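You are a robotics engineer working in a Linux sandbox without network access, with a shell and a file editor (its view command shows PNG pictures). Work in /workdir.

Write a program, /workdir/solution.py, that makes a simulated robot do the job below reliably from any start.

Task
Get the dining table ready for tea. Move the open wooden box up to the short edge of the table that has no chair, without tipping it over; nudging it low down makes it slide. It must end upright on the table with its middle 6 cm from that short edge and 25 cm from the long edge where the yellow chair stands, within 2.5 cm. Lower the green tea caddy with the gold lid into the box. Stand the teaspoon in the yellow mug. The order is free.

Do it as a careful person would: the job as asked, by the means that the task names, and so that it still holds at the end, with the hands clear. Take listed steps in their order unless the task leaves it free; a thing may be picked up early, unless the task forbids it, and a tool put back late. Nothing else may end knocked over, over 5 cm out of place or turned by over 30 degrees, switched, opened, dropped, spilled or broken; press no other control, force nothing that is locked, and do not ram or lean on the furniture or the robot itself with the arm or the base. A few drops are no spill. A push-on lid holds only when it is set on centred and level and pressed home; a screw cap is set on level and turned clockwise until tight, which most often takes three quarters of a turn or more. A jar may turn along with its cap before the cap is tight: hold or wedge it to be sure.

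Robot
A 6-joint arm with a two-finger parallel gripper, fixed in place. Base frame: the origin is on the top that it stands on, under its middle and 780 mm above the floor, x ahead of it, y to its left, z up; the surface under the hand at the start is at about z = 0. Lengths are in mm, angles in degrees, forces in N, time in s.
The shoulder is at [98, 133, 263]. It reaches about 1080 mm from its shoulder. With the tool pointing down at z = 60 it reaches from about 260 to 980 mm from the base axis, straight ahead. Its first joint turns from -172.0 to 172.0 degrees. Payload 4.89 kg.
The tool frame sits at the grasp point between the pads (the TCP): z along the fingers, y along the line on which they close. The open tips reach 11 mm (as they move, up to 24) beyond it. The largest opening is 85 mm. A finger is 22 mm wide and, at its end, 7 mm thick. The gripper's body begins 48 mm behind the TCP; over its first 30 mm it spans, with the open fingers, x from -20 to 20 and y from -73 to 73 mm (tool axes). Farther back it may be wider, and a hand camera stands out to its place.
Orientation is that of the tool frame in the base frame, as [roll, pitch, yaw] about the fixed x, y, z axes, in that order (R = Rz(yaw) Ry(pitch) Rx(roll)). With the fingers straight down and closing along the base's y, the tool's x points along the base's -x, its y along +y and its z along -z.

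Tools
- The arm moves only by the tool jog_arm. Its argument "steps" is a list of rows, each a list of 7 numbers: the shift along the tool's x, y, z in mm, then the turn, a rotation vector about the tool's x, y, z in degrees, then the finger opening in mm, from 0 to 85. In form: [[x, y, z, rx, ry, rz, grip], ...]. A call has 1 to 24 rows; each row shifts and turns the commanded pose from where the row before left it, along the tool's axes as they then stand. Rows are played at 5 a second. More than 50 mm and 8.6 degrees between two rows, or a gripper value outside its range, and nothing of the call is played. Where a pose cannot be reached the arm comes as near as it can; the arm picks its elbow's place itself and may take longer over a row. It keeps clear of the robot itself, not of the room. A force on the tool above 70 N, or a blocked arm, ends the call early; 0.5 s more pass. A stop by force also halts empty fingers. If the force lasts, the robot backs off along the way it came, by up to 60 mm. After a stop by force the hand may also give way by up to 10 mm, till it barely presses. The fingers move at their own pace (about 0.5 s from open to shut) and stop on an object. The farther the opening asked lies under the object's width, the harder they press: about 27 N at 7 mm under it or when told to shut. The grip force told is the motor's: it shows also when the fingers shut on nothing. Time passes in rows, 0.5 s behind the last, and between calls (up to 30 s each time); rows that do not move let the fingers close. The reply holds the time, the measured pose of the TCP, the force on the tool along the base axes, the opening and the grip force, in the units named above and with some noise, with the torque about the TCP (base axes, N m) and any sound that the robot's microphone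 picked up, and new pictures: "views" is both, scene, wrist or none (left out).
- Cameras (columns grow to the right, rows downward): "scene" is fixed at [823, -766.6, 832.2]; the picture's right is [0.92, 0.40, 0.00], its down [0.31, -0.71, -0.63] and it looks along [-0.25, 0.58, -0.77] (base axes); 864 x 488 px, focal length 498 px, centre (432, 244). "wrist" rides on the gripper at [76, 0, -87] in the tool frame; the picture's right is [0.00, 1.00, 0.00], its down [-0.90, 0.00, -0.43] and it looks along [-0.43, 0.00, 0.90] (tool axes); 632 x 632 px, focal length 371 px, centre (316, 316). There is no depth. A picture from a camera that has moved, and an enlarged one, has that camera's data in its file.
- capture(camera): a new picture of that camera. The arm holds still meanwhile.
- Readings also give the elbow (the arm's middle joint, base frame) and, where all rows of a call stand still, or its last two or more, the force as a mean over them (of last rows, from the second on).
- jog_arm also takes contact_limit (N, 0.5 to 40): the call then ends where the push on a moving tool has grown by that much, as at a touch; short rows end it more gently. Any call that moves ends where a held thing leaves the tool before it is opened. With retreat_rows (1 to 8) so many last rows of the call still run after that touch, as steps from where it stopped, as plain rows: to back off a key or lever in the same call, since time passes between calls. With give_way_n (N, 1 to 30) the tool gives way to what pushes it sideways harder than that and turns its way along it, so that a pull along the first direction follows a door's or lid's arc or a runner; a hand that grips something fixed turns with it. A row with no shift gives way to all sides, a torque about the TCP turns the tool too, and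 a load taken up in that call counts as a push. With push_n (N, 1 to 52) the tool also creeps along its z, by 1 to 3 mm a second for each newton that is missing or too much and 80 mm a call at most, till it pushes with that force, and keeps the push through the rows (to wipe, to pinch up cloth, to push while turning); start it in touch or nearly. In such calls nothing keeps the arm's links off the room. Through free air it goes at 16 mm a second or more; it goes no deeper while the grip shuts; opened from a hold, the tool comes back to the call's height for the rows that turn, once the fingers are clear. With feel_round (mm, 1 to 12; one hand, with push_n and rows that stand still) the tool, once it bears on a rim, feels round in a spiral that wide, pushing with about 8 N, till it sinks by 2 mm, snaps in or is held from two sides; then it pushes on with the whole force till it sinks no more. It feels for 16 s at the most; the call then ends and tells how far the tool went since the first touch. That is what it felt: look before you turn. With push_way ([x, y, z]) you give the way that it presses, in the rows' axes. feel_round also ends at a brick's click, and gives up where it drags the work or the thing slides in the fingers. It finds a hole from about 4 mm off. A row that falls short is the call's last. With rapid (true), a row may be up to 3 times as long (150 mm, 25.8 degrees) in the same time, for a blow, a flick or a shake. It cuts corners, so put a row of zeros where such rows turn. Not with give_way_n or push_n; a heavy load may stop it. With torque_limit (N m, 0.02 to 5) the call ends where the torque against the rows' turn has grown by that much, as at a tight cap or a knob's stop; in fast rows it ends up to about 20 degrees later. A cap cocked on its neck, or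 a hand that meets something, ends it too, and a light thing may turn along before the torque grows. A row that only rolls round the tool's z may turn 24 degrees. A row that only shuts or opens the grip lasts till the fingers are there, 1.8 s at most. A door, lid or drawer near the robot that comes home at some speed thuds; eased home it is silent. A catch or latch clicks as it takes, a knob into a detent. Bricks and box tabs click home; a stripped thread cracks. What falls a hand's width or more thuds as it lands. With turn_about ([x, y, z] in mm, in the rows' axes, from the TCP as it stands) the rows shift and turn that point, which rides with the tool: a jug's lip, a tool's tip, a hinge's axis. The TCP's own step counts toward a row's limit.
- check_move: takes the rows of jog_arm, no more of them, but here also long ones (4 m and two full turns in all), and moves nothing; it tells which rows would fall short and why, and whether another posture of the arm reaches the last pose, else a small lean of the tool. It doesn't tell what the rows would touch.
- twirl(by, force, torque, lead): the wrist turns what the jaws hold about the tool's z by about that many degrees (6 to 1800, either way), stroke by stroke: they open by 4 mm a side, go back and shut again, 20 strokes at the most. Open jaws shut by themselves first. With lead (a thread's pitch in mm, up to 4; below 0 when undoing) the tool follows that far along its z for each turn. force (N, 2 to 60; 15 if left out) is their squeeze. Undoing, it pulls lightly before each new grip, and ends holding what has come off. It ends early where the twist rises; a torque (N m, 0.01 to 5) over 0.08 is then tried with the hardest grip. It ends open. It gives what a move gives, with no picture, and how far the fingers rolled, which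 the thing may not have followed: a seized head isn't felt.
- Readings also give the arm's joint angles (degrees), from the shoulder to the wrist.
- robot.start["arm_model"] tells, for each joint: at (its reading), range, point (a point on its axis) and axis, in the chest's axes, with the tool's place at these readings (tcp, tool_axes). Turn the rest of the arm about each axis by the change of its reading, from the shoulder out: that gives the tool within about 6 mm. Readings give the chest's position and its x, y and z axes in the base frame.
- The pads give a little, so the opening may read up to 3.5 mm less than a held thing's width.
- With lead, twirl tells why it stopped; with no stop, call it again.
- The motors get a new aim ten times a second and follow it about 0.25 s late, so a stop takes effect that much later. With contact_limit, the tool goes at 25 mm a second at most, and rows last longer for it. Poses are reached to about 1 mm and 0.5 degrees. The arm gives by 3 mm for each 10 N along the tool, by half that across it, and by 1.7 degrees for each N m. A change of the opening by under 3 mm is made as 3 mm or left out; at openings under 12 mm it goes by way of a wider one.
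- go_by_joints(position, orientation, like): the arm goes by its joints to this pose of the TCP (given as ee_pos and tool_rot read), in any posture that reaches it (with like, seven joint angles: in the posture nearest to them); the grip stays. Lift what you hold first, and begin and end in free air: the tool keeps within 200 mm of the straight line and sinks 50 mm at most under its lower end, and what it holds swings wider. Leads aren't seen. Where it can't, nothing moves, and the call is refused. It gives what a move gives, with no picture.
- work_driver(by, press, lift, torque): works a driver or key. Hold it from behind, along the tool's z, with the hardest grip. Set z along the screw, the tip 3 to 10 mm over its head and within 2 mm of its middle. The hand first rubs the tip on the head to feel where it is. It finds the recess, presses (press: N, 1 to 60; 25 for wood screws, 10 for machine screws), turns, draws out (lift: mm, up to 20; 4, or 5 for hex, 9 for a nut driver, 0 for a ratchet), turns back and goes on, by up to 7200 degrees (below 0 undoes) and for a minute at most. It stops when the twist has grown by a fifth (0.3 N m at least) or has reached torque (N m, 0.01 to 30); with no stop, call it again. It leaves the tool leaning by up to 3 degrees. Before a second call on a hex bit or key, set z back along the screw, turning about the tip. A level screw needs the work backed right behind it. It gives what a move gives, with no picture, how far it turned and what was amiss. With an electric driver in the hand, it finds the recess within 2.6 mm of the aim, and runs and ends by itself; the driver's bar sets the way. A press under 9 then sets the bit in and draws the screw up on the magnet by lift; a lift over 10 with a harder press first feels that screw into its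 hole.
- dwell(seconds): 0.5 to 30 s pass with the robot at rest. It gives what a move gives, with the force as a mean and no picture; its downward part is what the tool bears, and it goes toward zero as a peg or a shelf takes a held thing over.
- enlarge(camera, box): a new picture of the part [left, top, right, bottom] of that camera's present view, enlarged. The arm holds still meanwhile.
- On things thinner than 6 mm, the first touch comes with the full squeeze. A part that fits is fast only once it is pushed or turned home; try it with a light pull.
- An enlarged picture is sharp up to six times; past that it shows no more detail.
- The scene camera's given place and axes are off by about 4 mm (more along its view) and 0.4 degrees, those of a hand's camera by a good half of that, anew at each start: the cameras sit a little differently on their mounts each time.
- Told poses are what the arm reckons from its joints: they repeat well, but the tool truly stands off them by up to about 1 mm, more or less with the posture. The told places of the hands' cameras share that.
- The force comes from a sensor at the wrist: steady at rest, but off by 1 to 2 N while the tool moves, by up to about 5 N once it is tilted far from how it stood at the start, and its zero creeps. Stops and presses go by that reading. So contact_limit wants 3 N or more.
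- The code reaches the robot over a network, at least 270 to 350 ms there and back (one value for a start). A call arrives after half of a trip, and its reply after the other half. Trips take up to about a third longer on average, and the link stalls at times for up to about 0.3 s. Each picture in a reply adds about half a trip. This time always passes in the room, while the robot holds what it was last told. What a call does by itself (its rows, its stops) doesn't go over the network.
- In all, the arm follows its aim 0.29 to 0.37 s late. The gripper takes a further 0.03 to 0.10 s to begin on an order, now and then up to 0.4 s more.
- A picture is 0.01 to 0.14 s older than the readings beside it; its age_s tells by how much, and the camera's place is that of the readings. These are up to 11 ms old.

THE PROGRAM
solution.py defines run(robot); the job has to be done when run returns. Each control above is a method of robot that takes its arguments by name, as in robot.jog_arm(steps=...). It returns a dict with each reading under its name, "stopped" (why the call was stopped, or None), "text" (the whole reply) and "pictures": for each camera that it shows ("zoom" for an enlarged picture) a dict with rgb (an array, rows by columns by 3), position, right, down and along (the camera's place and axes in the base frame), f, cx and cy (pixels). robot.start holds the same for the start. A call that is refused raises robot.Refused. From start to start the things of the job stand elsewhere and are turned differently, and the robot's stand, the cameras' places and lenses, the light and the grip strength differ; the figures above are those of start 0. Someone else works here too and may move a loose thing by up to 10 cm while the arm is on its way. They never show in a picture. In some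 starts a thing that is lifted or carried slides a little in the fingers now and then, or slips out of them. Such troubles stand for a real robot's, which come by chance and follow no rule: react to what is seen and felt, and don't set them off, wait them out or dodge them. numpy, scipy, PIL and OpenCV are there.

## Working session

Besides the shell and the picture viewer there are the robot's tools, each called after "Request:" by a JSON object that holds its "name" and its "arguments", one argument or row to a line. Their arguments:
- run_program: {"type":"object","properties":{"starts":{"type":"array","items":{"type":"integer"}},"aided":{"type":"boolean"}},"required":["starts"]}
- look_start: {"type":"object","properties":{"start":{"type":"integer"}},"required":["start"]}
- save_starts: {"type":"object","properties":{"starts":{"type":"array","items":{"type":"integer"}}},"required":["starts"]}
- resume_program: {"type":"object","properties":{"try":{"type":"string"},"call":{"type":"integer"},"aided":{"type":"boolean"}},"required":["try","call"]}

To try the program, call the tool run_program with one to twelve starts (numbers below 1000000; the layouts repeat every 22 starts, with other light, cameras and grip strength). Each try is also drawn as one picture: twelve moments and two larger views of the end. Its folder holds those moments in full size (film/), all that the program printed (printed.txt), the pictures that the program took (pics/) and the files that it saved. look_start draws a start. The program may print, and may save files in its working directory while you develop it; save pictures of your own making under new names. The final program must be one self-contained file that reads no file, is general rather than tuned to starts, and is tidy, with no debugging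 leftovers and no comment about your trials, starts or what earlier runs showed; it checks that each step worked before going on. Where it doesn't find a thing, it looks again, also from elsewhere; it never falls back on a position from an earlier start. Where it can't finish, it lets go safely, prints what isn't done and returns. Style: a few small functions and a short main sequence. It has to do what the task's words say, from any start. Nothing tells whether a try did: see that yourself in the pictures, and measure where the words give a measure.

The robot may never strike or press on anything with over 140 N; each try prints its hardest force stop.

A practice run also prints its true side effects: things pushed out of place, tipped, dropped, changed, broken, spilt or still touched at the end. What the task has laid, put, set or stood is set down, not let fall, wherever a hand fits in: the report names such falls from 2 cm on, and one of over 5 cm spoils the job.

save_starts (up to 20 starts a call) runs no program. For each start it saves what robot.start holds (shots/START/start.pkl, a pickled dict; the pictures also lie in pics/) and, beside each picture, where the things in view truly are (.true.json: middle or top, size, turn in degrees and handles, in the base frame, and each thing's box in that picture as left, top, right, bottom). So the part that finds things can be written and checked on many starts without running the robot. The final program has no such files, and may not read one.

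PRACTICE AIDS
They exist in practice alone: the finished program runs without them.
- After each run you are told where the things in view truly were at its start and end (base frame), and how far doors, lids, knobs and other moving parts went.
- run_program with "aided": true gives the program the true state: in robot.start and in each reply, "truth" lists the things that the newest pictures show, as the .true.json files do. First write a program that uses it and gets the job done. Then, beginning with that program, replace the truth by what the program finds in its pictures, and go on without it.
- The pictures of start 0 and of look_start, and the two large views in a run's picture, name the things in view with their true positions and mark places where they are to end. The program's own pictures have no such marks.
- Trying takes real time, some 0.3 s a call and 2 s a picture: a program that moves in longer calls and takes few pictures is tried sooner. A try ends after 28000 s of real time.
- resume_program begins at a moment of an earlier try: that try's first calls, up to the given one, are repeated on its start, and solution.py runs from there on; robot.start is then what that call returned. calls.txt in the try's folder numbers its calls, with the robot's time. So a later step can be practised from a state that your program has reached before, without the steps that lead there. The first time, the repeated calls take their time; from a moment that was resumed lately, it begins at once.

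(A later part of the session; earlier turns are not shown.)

```bash
cd /workdir && cat build.sh && wc -l dev/*.py && cat runs/031_start74/log.txt | head -200
```

```text
cd /workdir; cat dev/a_geom.py dev/b_sight.py dev/b_eyes.py dev/c_task.py "$@" > solution.py; python3 -m pyflakes solution.py 2>/dev/null; python3 -c "import ast;ast.parse(open('solution.py').read())"; wc -l solution.py
  298 dev/a_geom.py
  124 dev/b_eyes.py
  259 dev/b_sight.py
    4 dev/b_truth.py
  400 dev/c_task.py
   20 dev/cls.py
   31 dev/col.py
   32 dev/col2.py
   14 dev/col3.py
   14 dev/crop.py
   13 dev/data.py
    8 dev/ed.py
   18 dev/ev.py
    6 dev/ev2.py
   12 dev/ev3.py
   16 dev/ev4.py
   20 dev/ev5.py
   80 dev/exp1.py
   24 dev/exp2.py
   17 dev/exp3.py
   27 dev/exp4.py
   19 dev/exp5.py
    8 dev/exp6.py
   21 dev/exp7.py
   45 dev/exp8.py
   16 dev/hs.py
   10 dev/oc.py
   22 dev/ov.py
   14 dev/pics.py
   14 dev/pl.py
   19 dev/show.py
   22 dev/sm.py
   16 dev/sym.py
   49 dev/z_log.py
 1712 total
v01 survey<survey 3 [ 251 -526  520] 85.0
v02 survey<survey 7 [ 520 -322  521] 85.0
v03 survey<survey 10 [619   0 520] 85.0
v04 survey<survey 14 [518 320 520] 85.0
v05 survey<survey 18 [251 526 521] 85.0
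    find box [ 651.8 -322.2] 45.3 upright 0.79
    find mug [798.4 -47.3] -46.3 upright 0.91
    find caddy [ 384.3 -375.9] 167.3 shut 0.84
    find spoon [ 963.1 -135.6] 49.6 lying 0.58
v06 inspect mug<persist 33 [828 -50 259] 85.0
    find mug [798.9 -48. ] -45.9 upright 0.94
v07 stayed spoon<persist 41 [ 932 -172  136] 31.6
    stayed True [ 963.3 -139.8] 49.5 lying
    feel False left [ 0.1 -0.3  0.5] F[-0.7, -0.1, 0.0] w31.6
v08 stayed spoon<persist 49 [ 933 -176   40] 31.6
    stayed True [ 962.3 -139.8] 49.5 lying
    feel True left [ 0.1 -0.5  5.3] F[-0.8, 0.0, 0.6] w31.6
v09 stayed mug<persist 65 [806 -48 235] 10.9 [teaspoon [809.0, -50.0, 183.0] y86.0 t70]
    stayed True [799.4 -48.9] -43.4 upright
    feel False left [-0.8 -0.6  0.3] F[-0.6, -0.6, -1.0] w10.5
v10 stayed mug<persist 72 [806 -50 148] 10.5 [teaspoon [811.0, -51.0, 100.0] y86.0 t71]
    stayed True [798.4 -49.5] -42.9 upright
    feel True left [ 0.9 -0.1 18. ] F[-0.4, -0.5, -1.4] w10.5
v11 inspect mug<persist 83 [828 -51 261] 31.6 [teaspoon [818.0, -51.0, 65.0] y80.0 t64]
    find mug [798.7 -48.2] -45.9 upright 0.93
    floor_pattern 0.066
v12 inspect box<persist 87 [ 679 -337  260] 31.6
    find box [ 653.1 -324. ] 45.2 upright 0.85
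v13 inspect caddy<persist 91 [ 403 -398  260] 31.6
    find caddy [ 383.3 -376.5] 168.7 shut 0.93
v14 stayed caddy<persist 97 [ 384 -376  140] 85.0
    stayed True [ 383.2 -376.6] 168.2 shut
    feel False left [-0.1 -0.5  0.3] F[-0.3, 0.0, -0.3] w85.0
v15 stayed caddy<persist 103 [ 383 -377   75] 85.0
    stayed True [ 385.  -377.4] 168.2 shut
v16 lower_caddy<persist 108 [ 383 -376  180] 75.7 [caddy [383.0, -376.0, 151.0] y-102.0 t1] [lid [381.0, -376.0, 204.0] yNone tNone]
v17 stayed box<persist 113 [ 654 -323  186] 75.7 [caddy [673.0, -343.0, 146.0] y-135.0 t29] [lid [652.0, -322.0, 211.0] yNone tNone]
    stayed True [ 654.7 -324.9] 44.8 upright
    feel True left [ 0.2 -0.3 49.8] F[-0.2, 0.0, -1.6] w75.7
v18 inspect box<persist 121 [ 632 -428  259] 75.7 [caddy [653.0, -440.0, 223.0] y-119.0 t26] [lid [630.0, -427.0, 285.0] yNone tNone]
    find box [ 650.4 -327.8] 45.3 upright 0.9
v19 stayed box<persist 125 [ 650 -327  186] 75.7 [caddy [668.0, -346.0, 150.0] y-135.0 t27] [lid [649.0, -327.0, 212.0] yNone tNone]
    stayed True [ 652.1 -327.8] 45.5 upright
    feel True left [-0.1 -0.6 48.3] F[-0.6, -0.2, -2.2] w75.7
v20 inspect box<persist 134 [ 630 -430  260] 75.7 [caddy [651.0, -442.0, 225.0] y-119.0 t27] [lid [628.0, -429.0, 285.0] yNone tNone]
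    find box [ 650.3 -327.8] 45.4 upright 0.9
v21 stayed box<persist 137 [ 650 -328  186] 75.7 [caddy [668.0, -346.0, 151.0] y-135.0 t27] [lid [648.0, -327.0, 211.0] yNone tNone]
    stayed True [ 652.9 -327.2] 45.7 upright
    feel True left [-0.2 -0.2 45.6] F[-0.2, 0.0, -1.6] w75.7
v22 inspect box<persist 146 [ 630 -430  260] 75.7 [caddy [648.0, -441.0, 227.0] y-119.0 t23] [lid [628.0, -430.0, 286.0] yNone tNone]
    find box [ 650.9 -327.8] 45.2 upright 0.9
== Trouble: the way to the box is blocked.
   !! heard: thud, click [ 345. -411.  209.] [180.  -0. 151.] [-71.   9.   0. 117. 126.  90. -42.] aim [ 345. -410.  210.] [-0.    0.01 -1.  ] [-0.87  0.49  0.  ]
== Trouble: the caddy slipped out of the fingers.
v23 survey<persist 159 [ 251 -527  520] 85.0 [caddy [461.0, -309.0, 37.0] y-116.0 t89]
v24 survey<persist 163 [ 519 -321  518] 85.0
v25 survey<persist 166 [619   0 521] 85.0
v26 survey<persist 170 [517 320 519] 85.0
v27 survey<persist 174 [251 526 519] 85.0
    find box [ 651.7 -321.4] 45.1 upright 0.84
    find mug [799.4 -48.1] -44.8 upright 0.92
    find caddy [ 465. -303.] 64.3 fallen 0.76
    find spoon None None
v28 inspect mug<persist 190 [829 -50 260] 85.0
    find mug [799.2 -48.1] -46.0 upright 0.93
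    floor_pattern 0.066
v29 inspect box<persist 194 [ 677 -335  259] 85.0 [lid [483.0, -261.0, 38.0] yNone tNone]
    find box [ 652.8 -323.9] 44.9 upright 0.85
v30 inspect caddy<persist 197 [ 489 -321  260] 85.0
    find caddy [ 463.8 -303.7] 64.5 fallen 0.93
v31 stayed caddy<persist 204 [ 466 -299  128] 85.0
    stayed False [ 463.8 -303.7] 64.5 fallen
v32 inspect caddy<persist 209 [ 488 -322  260] 85.0
    find caddy [ 463.9 -303.4] 64.9 fallen 0.93
v33 stayed caddy<persist 216 [ 466 -299  128] 85.0
    stayed False [ 463.9 -303.4] 64.9 fallen
    feel False left [-0.2  0.   0.6] F[0.0, -0.5, -0.3] w85.0
v34 stayed caddy<persist 222 [ 466 -299   64] 85.0
    stayed False [ 463.9 -303.4] 64.9 fallen
v35 inspect caddy<persist 228 [ 488 -321  260] 85.0
    find caddy [ 463.6 -303.3] 64.7 fallen 0.93
v36 stayed caddy<persist 235 [ 467 -299  128] 85.0
    stayed False [ 463.6 -303.3] 64.7 fallen
    feel False left [-0.3 -0.9  0.6] F[0.0, -0.2, -0.3] w85.0
v37 stayed caddy<persist 241 [ 466 -300   64] 85.0
    stayed False [ 463.6 -303.3] 64.7 fallen
    feel True left [ 0.5  0.  17.9] F[-0.4, -0.7, -0.5] w72.2
v38 inspect caddy<persist 265 [ 493 -214  260] 85.0 [caddy [467.0, -199.0, 48.0] y-150.0 t0] [lid [467.0, -198.0, 100.0] yNone tNone]
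    find caddy [ 468.4 -199. ] 120.0 shut 0.93
    feel True left [ 0.3 -0.3 13.2] F[-0.2, 0.0, 1.2] w0.0
v39 inspect caddy<persist 288 [ 496 -212  260] 0.0
    find caddy [ 468.5 -198.7] 120.2 shut 0.93
v40 stayed caddy<persist 295 [ 468 -199  140] 85.0 [caddy [429.0, -239.0, 48.0] y-151.0 t0] [lid [429.0, -239.0, 100.0] yNone tNone]
    stayed False [ 468.5 -198.7] 120.2 shut
v41 inspect caddy<persist 298 [ 495 -211  260] 85.0
    find caddy [ 430.4 -238.9] 119.7 shut 0.91
v42 stayed caddy<persist 302 [ 430 -240  141] 85.0
    stayed True [ 430.  -240.2] 119.3 shut
    feel False left [-0.2 -0.8 -0.6] F[-0.1, -0.2, -0.2] w85.0
v43 stayed caddy<persist 308 [ 430 -241   74] 85.0
    stayed True [ 431.2 -242.2] 119.5 shut
== Trouble: the caddy slipped out of the fingers.
v44 survey<persist 321 [ 250 -526  520] 85.0 [caddy [446.0, -250.0, 48.0] y-153.0 t0]
v45 survey<persist 325 [ 519 -321  520] 85.0 [lid [445.0, -249.0, 100.0] yNone tNone]
v46 survey<persist 328 [620   0 520] 85.0
v47 survey<persist 332 [519 321 519] 85.0
v48 survey<persist 336 [251 526 520] 85.0
    find box [ 650.8 -320.9] 45.6 upright 0.85
    find mug [799.  -47.5] -45.0 upright 0.91
    find caddy [ 448.  -248.5] 117.1 shut 0.85
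    find spoon None None
v49 inspect mug<persist 350 [829 -48 257] 85.0
    find mug [798.6 -48.2] -45.8 upright 0.93
    floor_pattern 0.063
v50 inspect box<persist 354 [ 677 -336  259] 85.0
    find box [ 653.4 -323.8] 45.3 upright 0.75
v51 inspect caddy<persist 357 [ 474 -264  259] 85.0
    find caddy [ 446.9 -249.7] 117.0 shut 0.93
    feel True left [-0.  -0.5 13.4] F[-0.1, -0.1, 0.8] w0.0
v52 inspect caddy<persist 380 [ 473 -265  259] 0.0
    find caddy [ 447.1 -249.8] 117.1 shut 0.93
v53 stayed caddy<persist 386 [ 447 -251  141] 84.6
    stayed True [ 446.7 -251.1] 116.6 shut
    feel False left [-0.5  0.   0.2] F[-0.2, 0.2, -0.2] w84.6
v54 stayed caddy<persist 392 [ 446 -251   75] 84.6
    stayed True [ 447.9 -253.4] 117.0 shut
v55 lower_caddy<persist 397 [ 446 -251  180] 75.3 [caddy [462.0, -283.0, 138.0] y-153.0 t37] [lid [445.0, -249.0, 204.0] yNone tNone]
v56 stayed box<persist 401 [ 654 -324  186] 75.3 [caddy [673.0, -343.0, 146.0] y-135.0 t29] [lid [651.0, -323.0, 211.0] yNone tNone]
    stayed True [ 654.6 -325.4] 44.9 upright
    feel True left [ 0.2  0.5 49.9] F[-0.5, -0.2, -1.5] w75.7
v57 inspect box<persist 410 [ 633 -427  260] 75.7 [caddy [655.0, -440.0, 223.0] y-119.0 t28] [lid [630.0, -427.0, 285.0] yNone tNone]
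    find box [ 650.6 -327.9] 45.4 upright 0.89
v58 stayed box<persist 413 [ 650 -328  187] 75.7 [caddy [668.0, -346.0, 149.0] y-134.0 t28] [lid [648.0, -327.0, 212.0] yNone tNone]
    stayed True [ 652.  -327.4] 45.4 upright
    feel True left [ 0.1  0.  47.9] F[-0.3, -0.1, -1.6] w75.7
v59 inspect box<persist 422 [ 630 -429  260] 75.3 [caddy [651.0, -439.0, 216.0] y-119.0 t26] [lid [628.0, -429.0, 285.0] yNone tNone]
    find box [ 650.2 -328.2] 45.2 upright 0.88
v60 stayed box<persist 425 [ 650 -328  186] 75.3 [caddy [668.0, -344.0, 140.0] y-135.0 t26] [lid [649.0, -328.0, 210.0] yNone tNone]
    stayed True [ 651.8 -328. ] 45.6 upright
    feel True left [ 0.3 -0.2 58.3] F[-0.4, 0.0, -1.8] w75.3
v61 inspect box<persist 434 [ 630 -431  260] 75.3 [caddy [654.0, -443.0, 213.0] y-120.0 t30] [lid [628.0, -431.0, 284.0] yNone tNone]
    find box [ 650.6 -327.6] 45.4 upright 0.88
== Trouble: the way to the box is blocked.
   !! heard: thud [ 344. -412.  223.] [180.  -0. 151.] [-71.   8.   0. 116. 124.  90. -42.] aim [ 345. -411.  210.] [-0.  0. -1.] [-0.87  0.48  0.  ]
== Trouble: the caddy slipped out of the fingers.
   !! heard: click [ 344. -412.  223.] [180.  -0. 151.] [-71.   8.   0. 116. 124.  90. -42.] aim [ 344. -412.  223.] [-0.  0. -1.] [-0.87  0.48  0.  ]
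v62 survey<persist 446 [ 252 -527  520] 84.6 [box [655.0, -329.0, 43.0] y-43.0 t0] [caddy [562.0, -239.0, 37.0] y-121.0 t89]
v63 survey<persist 450 [ 519 -322  520] 84.6
v64 survey<persist 454 [620   0 519] 84.6
v65 survey<persist 457 [519 321 520] 84.6
v66 survey<persist 461 [251 525 520] 84.6
    find box [ 655.4 -324.9] -133.1 upright 0.85
    find mug [798.8 -47.1] -45.8 upright 0.91
    find caddy [ 562.9 -244.1] 140.3 open 0.72
    find spoon None None
v67 inspect mug<persist 475 [830 -49 262] 84.6 [lid [588.0, -194.0, 38.0] yNone tNone]
    find mug [799.  -48.1] -46.0 upright 0.93
    floor_pattern 0.062
v68 inspect box<persist 479 [ 681 -339  260] 84.6
    find box [ 657.1 -327.3] 47.0 upright 0.84
v69 inspect caddy<persist 482 [ 590 -257  260] 84.6
    find caddy [ 559.7 -243.7] 148.1 open 0.68
    feel False left [ 1.  -0.4  0.1] F[-0.2, 0.1, 0.0] w0.0
v70 inspect caddy<persist 506 [ 587 -256  260] 0.0
    find caddy [ 559.2 -243.7] 148.4 open 0.68
    feel False left [ 1.7 -1.1  0.1] F[-0.2, -0.3, 0.3] w0.0
v71 inspect caddy<persist 527 [ 587 -257  259] 0.0
    find caddy [ 559.  -244.2] 148.1 open 0.7
    feel False left [1.7 0.3 0.3] F[-0.1, -0.2, 0.0] w0.0
v72 inspect caddy<persist 549 [ 587 -257  260] 0.0
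    find caddy [ 558.9 -244.1] 148.6 open 0.68
    feel False left [1.7 0.3 0.6] F[-0.5, -0.5, 0.0] w0.0
== Trouble: the caddy does not stand with its lid shut.
v73 survey<persist 578 [ 251 -525  522] 85.0
v74 survey<persist 582 [ 519 -321  519] 85.0
v75 survey<persist 585 [620   0 520] 85.0
v76 survey<persist 589 [518 320 519] 85.0
v77 survey<persist 593 [251 525 520] 85.0
    find box [ 655.1 -324.1] 47.4 upright 0.87
    find mug [799.  -47.5] -44.9 upright 0.91
    find caddy [ 563.  -244.2] 141.4 open 0.73
    find spoon None None
v78 inspect mug<persist 608 [828 -50 260] 85.0
    find mug [798.7 -48.3] -45.2 upright 0.93
    floor_pattern 0.061
v79 inspect box<persist 611 [ 681 -338  261] 85.0
    find box [ 657.2 -327.3] 47.1 upright 0.83
v80 stayed box<persist 619 [ 748 -236  152] 60.1
    stayed True [ 654.9 -329.1] 48.0 upright
    feel False left [0.1 0.2 0.1] F[-0.2, -0.1, 0.2] w60.1
v81 stayed box<persist 627 [ 744 -235   42] 60.1
    stayed True [ 655.1 -328.8] 48.0 upright
    feel False left [1.4 0.3 1. ] F[0.9, 0.8, 0.1] w60.1
v82 inspect box<persist 644 [ 543 -513  260] 60.1 [box [523.0, -492.0, 43.0] y-46.0 t0]
    find box [ 525.1 -491.8] 44.1 upright 0.83
v83 stayed box<persist 648 [ 467 -432  143] 60.1
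    stayed True [ 526.  -493.8] 44.4 upright
    feel False left [-0.1 -0.3  0.8] F[-0.4, -0.4, -0.3] w60.1
v84 stayed box<persist 655 [ 467 -434   34] 60.1
    stayed True [ 524.5 -492.7] 44.2 upright
```

```bash
cd /workdir && cat dev/a_geom.py dev/c_task.py
```

```text
"""Get the table ready for tea: spoon into the mug, caddy into the box, box to the edge.

Lengths are in mm and angles in degrees. Places lie on the table top, z = 0.
"""
from collections import namedtuple
from copy import copy
from functools import lru_cache
from itertools import product

import cv2
import numpy as np
from scipy.optimize import minimize
from scipy.spatial.transform import Rotation

UP = np.array([0.0, 0.0, 1.0])
QUARTERS = (0, 90, 180, 270)
FROM_SHORT_EDGE, FROM_LONG_EDGE = 56, 258   # the aim: 60 and 250 are asked, within 25

BOX_LENGTH, BOX_WIDTH, BOX_HEIGHT, BOX_WALL = 200, 110, 85, 6
CADDY_WIDTH, LID_WIDTH, CADDY_HEIGHT = 72, 75.4, 102
HINGE = np.array([-38.0, 0, 96])        # of the caddy's lid, whose tab points along x
FOOT = np.array([-51.0, 0, 37])         # the bottom of a fallen caddy, whose lid points along x
MUG_RADIUS, MUG_HEIGHT, MUG_FLOOR = 39, 92, 4
SPOON_LENGTH = 134

OPEN, PUSH_OPENING, SPOON_OPENING, CADDY_GRIP = 85, 60, 32, 60
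OVER_MUG, OVER_BOX = MUG_HEIGHT + 25, BOX_HEIGHT + 20
SPOON_HOLD = 22                         # from the handle's end
SPOON_LEAN = 20                         # from upright, as it is set into the mug
PAD_CORNER = np.array([-11.0, 0, 23])   # the fingertips' rear corner, in tool axes
CADDY_HOLD = 75                         # any lower and the knuckles touch the lid

Pose = namedtuple("Pose", "at axes")
# How a thing looks in one state: convex parts, each with a paint, the hindmost first.
Shape = namedtuple("Shape", "state parts")
# A thing's middle, and the way of its length, its lid, its handle or its bowl.
Place = namedtuple("Place", "at yaw shape", defaults=[None])
# A thing in the fingers: its pose in tool axes, and the tool's pose where it was taken.
Held = namedtuple("Held", "name shape width fit origin")


class Trouble(Exception):
    """A step did not go as planned."""


class NoRoom(Trouble):
    """A step cannot be done while the things stand as they do."""


# ---------------------------------------------------------------- geometry

def turn(axis, angle):
    return Rotation.from_euler(axis, angle, degrees=True).as_matrix()


def wrap(angle, period=360):
    return (angle + period / 2) % period - period / 2


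def way(angle):
    return np.array([np.cos(np.radians(angle)), np.sin(np.radians(angle)), 0.0])


def bearing(vector):
    return np.degrees(np.arctan2(vector[1], vector[0]))


def gap(a, b):
    return np.linalg.norm((a - b)[..., :2], axis=-1)


def attitude(heading, tilt=0, lean=0):
    """Fingers down, camera toward heading; tilt swings them to the camera, lean sideways."""
    return turn("z", heading) @ np.diag([1.0, -1, -1]) @ turn("x", lean) @ turn("y", tilt)


def raised(pose, height):
    return Pose(pose.at + height * UP, pose.axes)


def backed(pose, distance):
    return Pose(pose.at - distance * pose.axes[:, 2], pose.axes)


def placed(parts, at, axes):
    return [(paint, at + points @ axes.T) for paint, points in parts]


def parts_at(place):
    return placed(place.shape.parts, place.at, turn("z", place.yaw))


def bounds(shape):
    points = np.vstack([points for _, points in shape.parts])
    return points.min(axis=0), points.max(axis=0)


def block(low, high, spacing=1000):
    """Points of a cuboid: its corners, or a grid of the given spacing."""
    counts = np.ceil(np.abs(np.subtract(high, low)) / spacing).astype(int) + 1
    return np.array(list(product(*map(np.linspace, low, high, counts))))


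def bulk(place):
    """Points that fill the cuboid around a thing."""
    return place.at + block(*bounds(place.shape), 25) @ turn("z", place.yaw).T


def tip_reach(opening):
    return np.interp(opening, [0, 32, 55, 72, 85], [24, 23, 20, 16, 11])


def finger_blocks(opening, spacing=1000):
    """Cuboids that enclose the fingers and the palm, in tool axes."""
    half, tip = opening / 2, tip_reach(opening)
    finger = [block((-11, half, tip - 22), (11, half + 8, tip), spacing),
              block((-13, half, tip - 32), (13, half + 18, tip - 22), spacing),
              block((-19, half, -48), (19, half + 30, tip - 32), spacing),
              block((-20, 0, -78), (20, 50 + 0.55 * half, -48), spacing)]
    return finger + [part * [1, -1, 1] for part in finger]


@lru_cache(maxsize=None)
def hand_points(opening):
    """Points that fill the gripper and its camera, in tool axes."""
    return np.vstack([*finger_blocks(opening, 14),
                      block((-28, -40, -200), (28, 40, -78), 25),
                      block((-40, -25, -200), (40, 25, -78), 25),
                      block((-56, -16, -115), (-32, 16, -79), 16),
                      block((40, -13, -115), (98, 13, -81), 16)])


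def clearance(points, things):
    """The least distance from the points to the cuboids around the things; < 0: inside."""
    least = 1000.0
    for place in things.values():
        low, high = bounds(place.shape)
        local = (points - place.at) @ turn("z", place.yaw)
        beyond = np.maximum((low - local) - 1000 * UP, local - high)
        apart = np.linalg.norm(np.maximum(beyond, 0), axis=1) + np.minimum(beyond.max(axis=1), 0)
        least = min(least, apart.min())
    return least


# ---------------------------------------------------------------- the arm

class Arm:
    """Moves the tool between poses of the base frame and knows what it can reach."""

    def __init__(self, robot):
        self.robot, self.state, self.opening, self.held = robot, robot.start, OPEN, None
        model = robot.start["arm_model"]
        points = np.array(model["point"]) + robot.start["chest position"]
        across = np.array(model["axis"][1])
        links = np.linalg.norm(np.cross(np.diff(points, axis=0), across), axis=1)
        tool = np.array(model["tcp"]) + robot.start["chest position"]
        centre = points[6] + (points[5] - points[6]) @ model["axis"][6] * np.array(model["axis"][6])
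        self.pivot = points[0]
        self.offset = (centre - self.pivot) @ across
        self.stretch = links[2] + links[3]
        self.wrist = np.linalg.norm(centre - points[5])
        self.hand = np.linalg.norm(tool - centre)

    @property
    def pose(self):
        axes = Rotation.from_euler("xyz", self.state["tool_rot"], degrees=True).as_matrix()
        return Pose(np.array(self.state["ee_pos"]), axes)

    @property
    def width(self):
        return self.state["grip_width"]

    def load(self):
        """Points that fill what is held, in tool axes."""
        if not self.held:
            return np.empty((0, 3))
        return self.held.fit.at + block(*bounds(self.held.shape), 20) @ self.held.fit.axes.T

    def holding(self, point, at, axes):
        """The tool's pose that gives the held thing these axes, with this point of it there."""
        tool = axes @ self.held.fit.axes.T
        return Pose(at - axes @ point - tool @ self.held.fit.at, tool)

    def posture(self, pose):
        """The first and last joint's angles, the spare stretch, and the wrist's housings."""
        x, _, z = pose.axes.T
        centre = pose.at - self.hand * z
        swing = bearing(centre - self.pivot) - np.degrees(
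            np.arcsin(min(1, self.offset / gap(centre, self.pivot))))
        across = way(swing + 90)
        link = np.cross(z, across) / np.linalg.norm(np.cross(z, across))
        knee = centre - self.wrist * link
        roll = np.degrees(np.arctan2(np.cross(x, link) @ z, -link @ x))
        spare = self.stretch - np.linalg.norm(knee - self.offset * across - self.pivot)
        housings = np.array([centre, knee, knee - 70 * across, knee - 140 * across])
        return swing, roll, spare, housings

    def leeway(self, pose):
        """How far a pose is from the limits of the arm's stretch and of its last joint."""
        _, roll, spare, _ = self.posture(pose)
        return min(spare - 7, 2 * (171 - abs(roll)))

    def off_body(self, pose):
        """How far a low pose is from those in which the arm would meet the robot's body."""
        swing, _, _, housings = self.posture(pose)
        return min(5 * (104 - abs(swing)), gap(housings[0], self.pivot) - 285)

    def room(self, poses, things):
        """How far hand, wrist and load stay off the things at these poses; < 0: no way."""
        leeway = min(map(self.leeway, poses))
        points = np.vstack([hand_points(self.opening), self.load()])
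        hand = np.vstack([pose.at + points @ pose.axes.T for pose in poses])
        housings = np.vstack([self.posture(pose)[3] for pose in poses])
        return min(5 * leeway, clearance(hand, things), clearance(housings, things) - 55,
                   housings[:, 2].min() - 55)

    def unwound(self, pose):
        """Radius, bearing, height, swing from upright, and heading as the wrist winds it."""
        axis = np.cross(pose.axes[:, 2], UP)
        sine = np.linalg.norm(axis)
        swing = axis / max(sine, 1e-9) * np.arctan2(sine, -pose.axes[2, 2])
        heading = bearing(Rotation.from_rotvec(-swing).apply(pose.axes[:, 0]))
        first, roll, _, _ = self.posture(pose)
        wound = first + 180 - roll
        return np.r_[gap(pose.at, self.pivot), bearing(pose.at - self.pivot), pose.at[2],
                     swing, wound + wrap(heading - wound)]

    def around(self, radius, angle, height):
        return self.pivot * [1, 1, 0] + radius * way(angle) + height * UP

    def path(self, stops, step=45):
        """Poses from stop to stop, on arcs around the base, near enough to each other to be rows."""
        poses, states = list(stops[:1]), np.array([self.unwound(stop) for stop in stops])
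        for first, last in zip(states, states[1:]):
            change = last - first
            length = np.linalg.norm(change[:3] * [1, np.radians(max(first[0], last[0])), 1])
            angle = np.degrees(np.linalg.norm(change[3:6])) + abs(change[6])
            poses += [Pose(self.around(*state[:3]),
                           Rotation.from_rotvec(state[3:6]).as_matrix() @ attitude(state[6]))
                      for state in np.linspace(first, last, int(max(length / step, angle / 8)) + 2)[1:]]
        return poses

    def play(self, poses, **options):
        """Send the poses as rows; tell whether the robot stopped them."""
        rows = [[*(a.axes.T @ (b.at - a.at)),
                 *Rotation.from_matrix(a.axes.T @ b.axes).as_rotvec(degrees=True), self.opening]
                for a, b in zip(poses, poses[1:] + poses[-1:])]
        for first in range(0, len(rows), 24):
            steps = np.array(rows[first:first + 24], float).tolist()
            try:
                self.state = self.robot.jog_arm(steps=steps, **options)
            except self.robot.Refused as refusal:
                raise Trouble(f"a move was refused ({refusal})") from refusal
            if self.held and self.width < self.held.width - 4:
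                name, self.held = self.held.name, None
                raise Trouble(f"the {name} slipped out of the fingers")
            if self.state["stopped"]:
                return True
        return False

    def move(self, *stops, step=45):
        """Go through free air by way of these poses."""
        if self.play(self.path([self.pose, *stops], min(step, 25 if self.held else 45))):
            raise Trouble(f"the arm was stopped ({self.state['stopped']})")
        if np.linalg.norm(self.pose.at - stops[-1].at) > 8:
            raise Trouble("the arm fell short of its aim")

    def feel(self, *stops, force=4, step=8):
        """Go slowly by way of these poses; tell whether the tool met something."""
        return self.play(self.path([self.pose, *stops], step), contact_limit=force)

    def at_height(self, pose, height):
        """The pose raised to a height, and drawn in toward the base if it takes that."""
        inward = way(bearing(self.pivot - pose.at))
        top = raised(pose, max(0, height - pose.at[2]))
        options = [Pose(top.at + back * inward, pose.axes) for back in range(0, 100, 5)]
        return next((option for option in options if self.leeway(option) > -2), top)

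    def travel(self, end, things):
        """Go up, across and down to a pose, no higher than it takes to clear the things."""
        best = None
        for height in range(0, 400, 20):
            tops = [self.at_height(pose, height) for pose in (self.pose, end)]
            room = self.room(self.path(tops, 25), things)
            if best is None or room > best[0] + 1:
                best = room, tops
            if room >= 18:
                break
        if best[0] < -15:
            raise Trouble("there is no free way for the arm")
        self.move(*best[1], end)

    def grip(self, opening):
        if opening > self.opening:
            self.held = None
        if opening != self.opening:
            self.opening = opening
            self.play([self.pose] * 2)


# ---------------------------------------------------------------- handling

def roomiest(arm, options, hover, things, purpose):
    """Of (pose, merit) options, the pose that best leaves room to come down to it."""
    rooms = [min(arm.room([raised(pose, height) for height in np.linspace(0, hover, 4)], things),
                 arm.off_body(pose)) for pose, _ in options]
    scores = [min(room, 20) + merit if room > 2 else -np.inf for room, (_, merit) in zip(rooms, options)]
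    if max(scores) == -np.inf:
        raise NoRoom(f"there is no room to {purpose}")
    return options[np.argmax(scores)][0]


def free_spots(arm, eyes):
    """Points of the table near the hand, well off its edges, its things and the box's goal."""
    things = {**eyes.things, "goal": eyes.table.goal}
    spots = block((-300, -300, 0), (300, 300, 0), 50) + arm.pose.at * [1, 1, 0]
    return sorted(spots, key=lambda spot: 0.2 * gap(spot, arm.pose.at) - min(
        150, eyes.table.margin(spot), clearance(spot[None], things), gap(spot, arm.pivot) - 300))[:8]


def approach(arm, eyes, name, plan, hover, low=0):
    """Come down to a pose planned on a thing, which may get moved meanwhile."""
    confirmed = 0
    for _ in range(6):
        arm.travel(raised(plan(arm, eyes), hover), eyes.things)
        if eyes.stayed(name, 15) or confirmed:
            pose = plan(arm, eyes)
            arm.travel(raised(pose, hover), eyes.things)
            if not arm.feel(raised(pose, low)) and (eyes.stayed(name, 7) or confirmed > 1):
                return pose
            arm.move(raised(pose, hover))
        before = eyes[name]
        eyes.inspect(name)
        confirmed = confirmed + 1 if gap(before.at, eyes[name].at) < 12 else 0
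        if confirmed > 2:
            break
    raise Trouble(f"the way to the {name} is blocked")


def drag(arm, eyes, name):
    """Draw a lying thing that is hemmed in into the open, with the shut fingertips on top."""
    def plan(arm, eyes):
        top = eyes[name].at + bounds(eyes[name].shape)[1][2] * UP
        options = [(Pose(top - axes @ [aside, 0, tip_reach(0)], axes), -0.2 * abs(tilt) - abs(aside))
                   for heading in range(0, 360, 15) for tilt, aside in ((0, 0), (15, 6), (-15, -6))
                   for axes in [attitude(heading, tilt)]]
        return roomiest(arm, options, 110, eyes.others(name), f"drag the {name}")

    def openness(shift):
        return min(clearance(points + shift, eyes.others(name)), eyes.table.margin(points + shift).min() + 40)

    arm.grip(0)
    pose = approach(arm, eyes, name, plan, 110, 10)
    if not arm.feel(raised(pose, -12), step=2):
        raise Trouble(f"the fingertips did not find the {name}")
    points = bulk(eyes[name])
    shift = max((70 * way(angle) for angle in range(0, 360, 15)),
                key=lambda shift: 3 * openness(shift / 3) + openness(shift))
    arm.play(arm.path([arm.pose, Pose(arm.pose.at + shift, pose.axes)], 6), push_n=4)
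    arm.move(arm.at_height(arm.pose, 160))
    eyes.inspect(name)


def reach_for(arm, eyes, name, opening, plan, hover, low=0):
    """Come down to a lying thing with open fingers; where there is no room, make some first."""
    arm.grip(opening)
    if not attempt(plan, arm, eyes):
        drag(arm, eyes, name)
        arm.grip(opening)
    return approach(arm, eyes, name, plan, hover, low)


def take(arm, eyes, name, opening, widths):
    """Shut the fingers on a thing, which centres it between them, and make sure of the grip."""
    arm.grip(opening)
    if not widths[0] < arm.width < widths[1]:
        raise Trouble(f"the fingers did not get the {name}")
    place, (at, axes) = eyes.things.pop(name), arm.pose
    yaw = place.yaw + wrap(bearing(axes[:, 1]) - place.yaw, 90)
    fit = Pose((place.at - at) @ axes * [1, 0, 1], axes.T @ turn("z", yaw))
    arm.held = Held(name, place.shape, arm.width, fit, arm.pose)


def set_down(arm, depth, force=4):
    """Lower what is held until it stands."""
    if not arm.feel(raised(arm.pose, -depth), force=force, step=3):
        raise Trouble(f"the {arm.held.name} did not come to stand")


def release(arm, opening):
    arm.grip(opening)
    clear = backed(arm.pose, 60)
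    arm.move(clear, arm.at_height(clear, clear.at[2] + 50), step=20)


def put_back(arm, eyes):
    arm.travel(raised(arm.held.origin, 120), eyes.things)
    arm.feel(raised(arm.held.origin, -5), step=5)


def let_go(arm, eyes):
    """Set what is held down on the table, or else right below, and raise the open hand."""
    if arm.held:
        landed = attempt(land_caddy if arm.held.shape.state == "shut" else put_back, arm, eyes)
        if arm.held and not landed:
            arm.feel(raised(arm.pose, -arm.pose.at[2]))
    arm.grip(min(OPEN, max(arm.opening, arm.width + 20)))
    arm.move(arm.at_height(arm.pose, 240))


# ---------------------------------------------------------------- the spoon

def plan_spoon_grip(arm, eyes):
    """A pinch near the handle's end, tilted toward the bowl as far as there is room."""
    spoon = eyes["spoon"]
    hold = spoon.at - (SPOON_LENGTH / 2 - SPOON_HOLD) * way(spoon.yaw)
    options = [(Pose(hold - axes @ PAD_CORNER, axes), 0.5 * tilt - 0.7 * abs(askew))
               for tilt, askew in product((30, 20, 10, 0, -10), (0, 6, -6, 12, -12))
               for axes in [attitude(spoon.yaw + askew, tilt)]]
    return roomiest(arm, options, 120, eyes.others("spoon"), "pinch the spoon")


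def plan_spoon_stand(arm, eyes):
    """The pose that stands the held spoon on the mug's floor, leaning as it will stay."""
    mug, options = eyes["mug"], []
    for aside in range(-120, 121, 20):
        heading = bearing(arm.pivot - mug.at) + aside
        pose = arm.holding([SPOON_LENGTH / 2, 0, 5], mug.at + 12 * way(heading) + MUG_FLOOR * UP,
                           turn("z", heading) @ turn("y", 90 - SPOON_LEAN))
        options.append((pose, -0.05 * abs(aside)))
    return roomiest(arm, options, OVER_MUG, eyes.others("mug"), "stand the spoon in the mug")


def pick_spoon(arm, eyes):
    """Find the table with the fingertips on both sides of the handle, and pinch it."""
    pose = reach_for(arm, eyes, "spoon", SPOON_OPENING, plan_spoon_grip, 110, 14)
    if not arm.feel(raised(pose, -6), step=2) or arm.pose.at[2] > pose.at[2] + 9:
        raise Trouble("the fingertips did not find the table")
    arm.move(raised(arm.pose, 1))
    take(arm, eyes, "spoon", 0, (4, 18))
    eyes.spoon_was_taken = True
    arm.move(raised(arm.pose, 40), step=15)


def stand_spoon(arm, eyes):
    """Take the spoon by its handle and set it down in the mug, bowl first."""
    eyes.inspect("mug")
    if spoon_stands(eyes):
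        return
    pick_spoon(arm, eyes)
    approach(arm, eyes, "mug", plan_spoon_stand, OVER_MUG, 30)
    set_down(arm, 50, force=3)
    eyes.things["spoon"] = eyes["mug"]._replace(shape=STOOD_SPOON)
    release(arm, SPOON_OPENING)
    eyes.inspect("mug")


# ---------------------------------------------------------------- the caddy

def upright_poses(arm, at, yaw):
    """The two poses with the fingers down and closing across a yaw, the less wound one favoured."""
    poses = [Pose(at, attitude(heading)) for heading in (yaw, yaw + 180)]
    return [(pose, -0.01 * abs(arm.posture(pose)[1])) for pose in poses]


def plan_caddy_grip(arm, eyes):
    """The pose that takes the caddy by the two sides that have neither tab nor hinge."""
    options = upright_poses(arm, eyes["caddy"].at + CADDY_HOLD * UP, eyes["caddy"].yaw)
    return roomiest(arm, options, OVER_BOX, eyes.others("caddy"), "take the caddy")


def plan_caddy_drop(arm, eyes):
    """The pose that stands the caddy amid the box, the fingers toward its ends."""
    options = upright_poses(arm, eyes["box"].at + (CADDY_HOLD + BOX_WALL) * UP, eyes["box"].yaw + 90)
    return roomiest(arm, options, OVER_BOX, eyes.others("box", "caddy"), "lower the caddy into the box")


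def lower_caddy(arm, eyes):
    """Lower the caddy into the box until it stands on the box's floor."""
    eyes.inspect("box")
    mend_caddy(arm, eyes)
    if caddy_is_in(eyes):
        return
    arm.grip(OPEN)
    plan_caddy_drop(arm, eyes)
    approach(arm, eyes, "caddy", plan_caddy_grip, 65)
    take(arm, eyes, "caddy", CADDY_GRIP, (68, 80))
    eyes.lid_in_doubt = True
    arm.move(raised(arm.pose, OVER_BOX), step=15)
    eyes.look()
    approach(arm, eyes, "box", plan_caddy_drop, OVER_BOX, 35)
    set_down(arm, 45, force=5)
    eyes.lid_in_doubt = arm.pose.at[2] > CADDY_HOLD + BOX_WALL + 15
    eyes.things["caddy"] = Place(eyes["box"].at, eyes["box"].yaw + 90, CADDY)
    release(arm, OPEN)
    eyes.inspect("caddy")


def land_caddy(arm, eyes):
    """Touch down a caddy that may hang by its lid, and draw its hinge back until it stands."""
    arm.held = arm.held._replace(shape=HANGING_CADDY)
    back = -way(bearing(arm.pose.axes @ arm.held.fit.axes[:, 0]))
    options = [(Pose(spot - 40 * back + 150 * UP, arm.pose.axes), -rank)
               for rank, spot in enumerate(free_spots(arm, eyes))]
    pose = roomiest(arm, options, 60, eyes.things, "set the caddy down")
    arm.travel(raised(pose, 60), eyes.things)
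    set_down(arm, 150, force=3)
    at, axes = arm.pose
    arm.feel(*[Pose(at + drawn * back - drawn ** 2 / 240 * UP, axes) for drawn in (20, 40, 60)], force=8)


def plan_fallen_grip(arm, eyes):
    """A grip on the lying caddy's body, the hand leaning toward the lid."""
    caddy = eyes["caddy"]
    at = caddy.at + 5 * way(caddy.yaw) + 63 * UP
    options = [(Pose(at, attitude(caddy.yaw, -35)), 5), (Pose(at, attitude(caddy.yaw + 180, 35)), 0)]
    return roomiest(arm, options, 65, eyes.others("caddy"), "take the fallen caddy")


def right_caddy(arm, eyes):
    """Lift a fallen caddy, turn its lid up and set it down."""
    reach_for(arm, eyes, "caddy", OPEN, plan_fallen_grip, 65)
    take(arm, eyes, "caddy", CADDY_GRIP, (66, 80))
    arm.move(raised(arm.pose, 50), step=15)
    options = [(arm.holding(FOOT, spot, turn("z", yaw) @ turn("y", -90)), -rank)
               for rank, spot in enumerate(free_spots(arm, eyes)) for yaw in range(0, 360, 30)]
    pose = roomiest(arm, options, 110, eyes.things, "stand the caddy up")
    spot = pose.at + pose.axes @ (arm.held.fit.at + arm.held.fit.axes @ FOOT)
    arm.travel(raised(pose, 40), eyes.things)
    set_down(arm, 55)
    eyes.things["caddy"] = Place(spot, 0, CADDY)
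    release(arm, OPEN)


def shut_caddy(arm, eyes):
    """Sweep an open lid shut from behind its hinge, and press it home."""
    caddy = eyes["caddy"]
    hinge = caddy.at + turn("z", caddy.yaw) @ HINGE + BOX_WALL * caddy_is_in(eyes) * UP
    axes = attitude(bearing(arm.pivot - caddy.at))
    stops = [Pose(hinge + ahead * way(caddy.yaw) + (up + tip_reach(0)) * UP, axes)
             for ahead, up in ((-75, 95), (-75, 55), (20, 55), (42, 35), (52, 15), (52, -5))]
    arm.grip(0)
    arm.travel(stops[0], eyes.things)
    arm.feel(*stops[1:], force=7, step=4)
    eyes.lid_in_doubt = arm.pose.at[2] > stops[-2].at[2]
    arm.move(arm.at_height(arm.pose, 220))


def mend_caddy(arm, eyes):
    """Make sure that the caddy stands with its lid shut; after a slip it may not."""
    for _ in range(4):
        eyes.inspect("caddy")
        if caddy_is_shut(eyes):
            return
        (right_caddy if eyes.state("caddy") == "fallen" else shut_caddy)(arm, eyes)
    raise Trouble("the caddy does not stand with its lid shut")


# ---------------------------------------------------------------- the box

def box_track(box, goal, side):
    """The box's places on a gentle curve that ends level with the goal, or at it."""
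    most = abs((goal.at - box.at) @ way(box.yaw + side)) / 8
    twist = np.clip(wrap(goal.yaw - box.yaw, 180), -most, most)
    ahead = turn("z", box.yaw + side + twist / 2)
    length = max(1, (goal.at - box.at) @ way(box.yaw + side + twist))
    swerve = np.clip((goal.at - box.at) @ ahead[:, 1] / length, -length / 2400, length / 2400)
    track = []
    for part in np.linspace(0, 1, 12):
        bow = part * (1 - part)
        aside = swerve * part ** 2 * (3 - 2 * part) - np.radians(twist) * bow / 2
        track.append(Place(box.at + length * ahead @ [part, aside, 0],
                           box.yaw + twist * part + np.degrees(6 * swerve * bow), BOX))
    return track


def pushing(box, side, lean, back=0):
    """The pose with two fingertips low on one wall of the box, or so far back from it."""
    depth = back + (BOX_WIDTH if side % 180 else BOX_LENGTH) / 2
    axes = attitude(box.yaw + side + 180, -15, lean)
    tips = axes @ [-11, 0, tip_reach(PUSH_OPENING)]
    lowest = (hand_points(PUSH_OPENING) @ axes[2]).min()
    return Pose(box.at - depth * way(box.yaw + side) - tips * [1, 1, 0] + (12 - lowest) * UP, axes)


def rate_push(arm, box, goal, side, things):
    """A push on one wall: its merit (< 0: no room), its poses, and the box's new place."""
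    track, options = box_track(box, goal, side), []
    swept = np.vstack([bulk(place) for place in track])
    for lean in (0, 15, -15, 30, -30):
        poses = [pushing(box, side, lean, 14)] + [pushing(place, side, lean) for place in track]
        room = arm.room(poses + [raised(poses[0], 60), raised(poses[0], 110), raised(poses[-1], 110)], things)
        options.append((min(room, clearance(swept, things), 20) - 0.2 * abs(lean), poses, track[-1]))
    return max(options, key=lambda option: option[0])


def plan_push(arm, eyes):
    """The first of the one or two pushes that take the box to its goal: poses and new place."""
    box, goal = eyes["box"], eyes.table.goal
    things = eyes.others("box", "caddy" if caddy_is_in(eyes) else None)
    misses = {side: (goal.at - box.at) @ way(box.yaw + side) for side in (0, 180, 90, 270)}
    sides = [side for side, miss in misses.items() if miss >= min(5, max(misses.values()))]
    options = []
    for rank, side in enumerate(sides):
        merit, poses, after = rate_push(arm, box, goal, side, things)
        rest = [rate_push(arm, after, goal, other, things)[0] for other in sides
                if other != side and gap(after.at, goal.at) > 5]
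        if merit > 0:
            options.append((min([merit, *rest]) - 5 * rank, poses, after))
    if not options:
        raise NoRoom("there is no room to push the box")
    return max(options, key=lambda option: option[0])[1:]


def slide_box(arm, eyes):
    """Nudge the box low down, along and then toward the short edge."""
    for _ in range(6):
        eyes.inspect("box")
        if box_is_there(eyes, 6):
            return
        arm.grip(PUSH_OPENING)
        first = approach(arm, eyes, "box", lambda arm, eyes: plan_push(arm, eyes)[0][0], 110)
        poses, after = plan_push(arm, eyes)
        if gap(poses[0].at, first.at) > 25:
            raise Trouble("the box needs another push than was planned")
        if arm.feel(*poses[1:], force=15, step=15):
            raise Trouble("the box met something")
        clear = Pose(arm.pose.at + 14 * way(bearing(arm.pose.axes[:, 0])), arm.pose.axes)
        arm.move(clear, arm.at_height(clear, clear.at[2] + 110), step=25)
        if caddy_is_in(eyes):
            eyes.things["caddy"] = eyes["caddy"]._replace(at=after.at)
        eyes.things["box"] = after


# ---------------------------------------------------------------- the job

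def spoon_stands(eyes):
    return eyes.state("spoon") == "stood"


def caddy_is_in(eyes):
    return {"caddy", "box"} <= eyes.things.keys() and clearance(eyes["caddy"].at[None], {"box": eyes["box"]}) < -25


def caddy_is_shut(eyes):
    return eyes.state("caddy") == "shut" and not eyes.lid_in_doubt


def caddy_is_done(eyes):
    return caddy_is_in(eyes) and caddy_is_shut(eyes)


def box_is_there(eyes, tolerance=14):
    return "box" in eyes.things and gap(eyes["box"].at, eyes.table.goal.at) < tolerance


STEPS = [("stand the teaspoon in the mug", stand_spoon, spoon_stands),
         ("lower the caddy into the box", lower_caddy, caddy_is_done),
         ("move the box to the table's edge", slide_box, box_is_there)]


def attempt(step, *arguments):
    """Run a step; tell whether it went through."""
    try:
        step(*arguments)
    except Trouble as trouble:
        print(f"Trouble: {trouble}.")
        return False
    return True


def persist(step, is_done, arm, eyes):
    """Try a step until it is done or has no room; after each trouble let go and take stock."""
    for _ in range(4):
        try:
            if not is_done(eyes):
                step(arm, eyes)
        except Trouble as trouble:
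            print(f"Trouble: {trouble}.")
            attempt(let_go, arm, eyes)
            attempt(eyes.survey)
            if isinstance(trouble, NoRoom):
                return


def run(robot):
    arm = Arm(robot)
    eyes = Eyes(robot, arm)
    attempt(eyes.survey)
    for _ in range(4):
        for _, step, is_done in STEPS:
            persist(step, is_done, arm, eyes)
        if not attempt(eyes.review):
            attempt(eyes.survey)
        undone = [words for words, _, is_done in STEPS if not is_done(eyes)]
        if not undone:
            break
    print("Not done: " + "; ".join(undone) if undone else "The table is ready for tea.")
```

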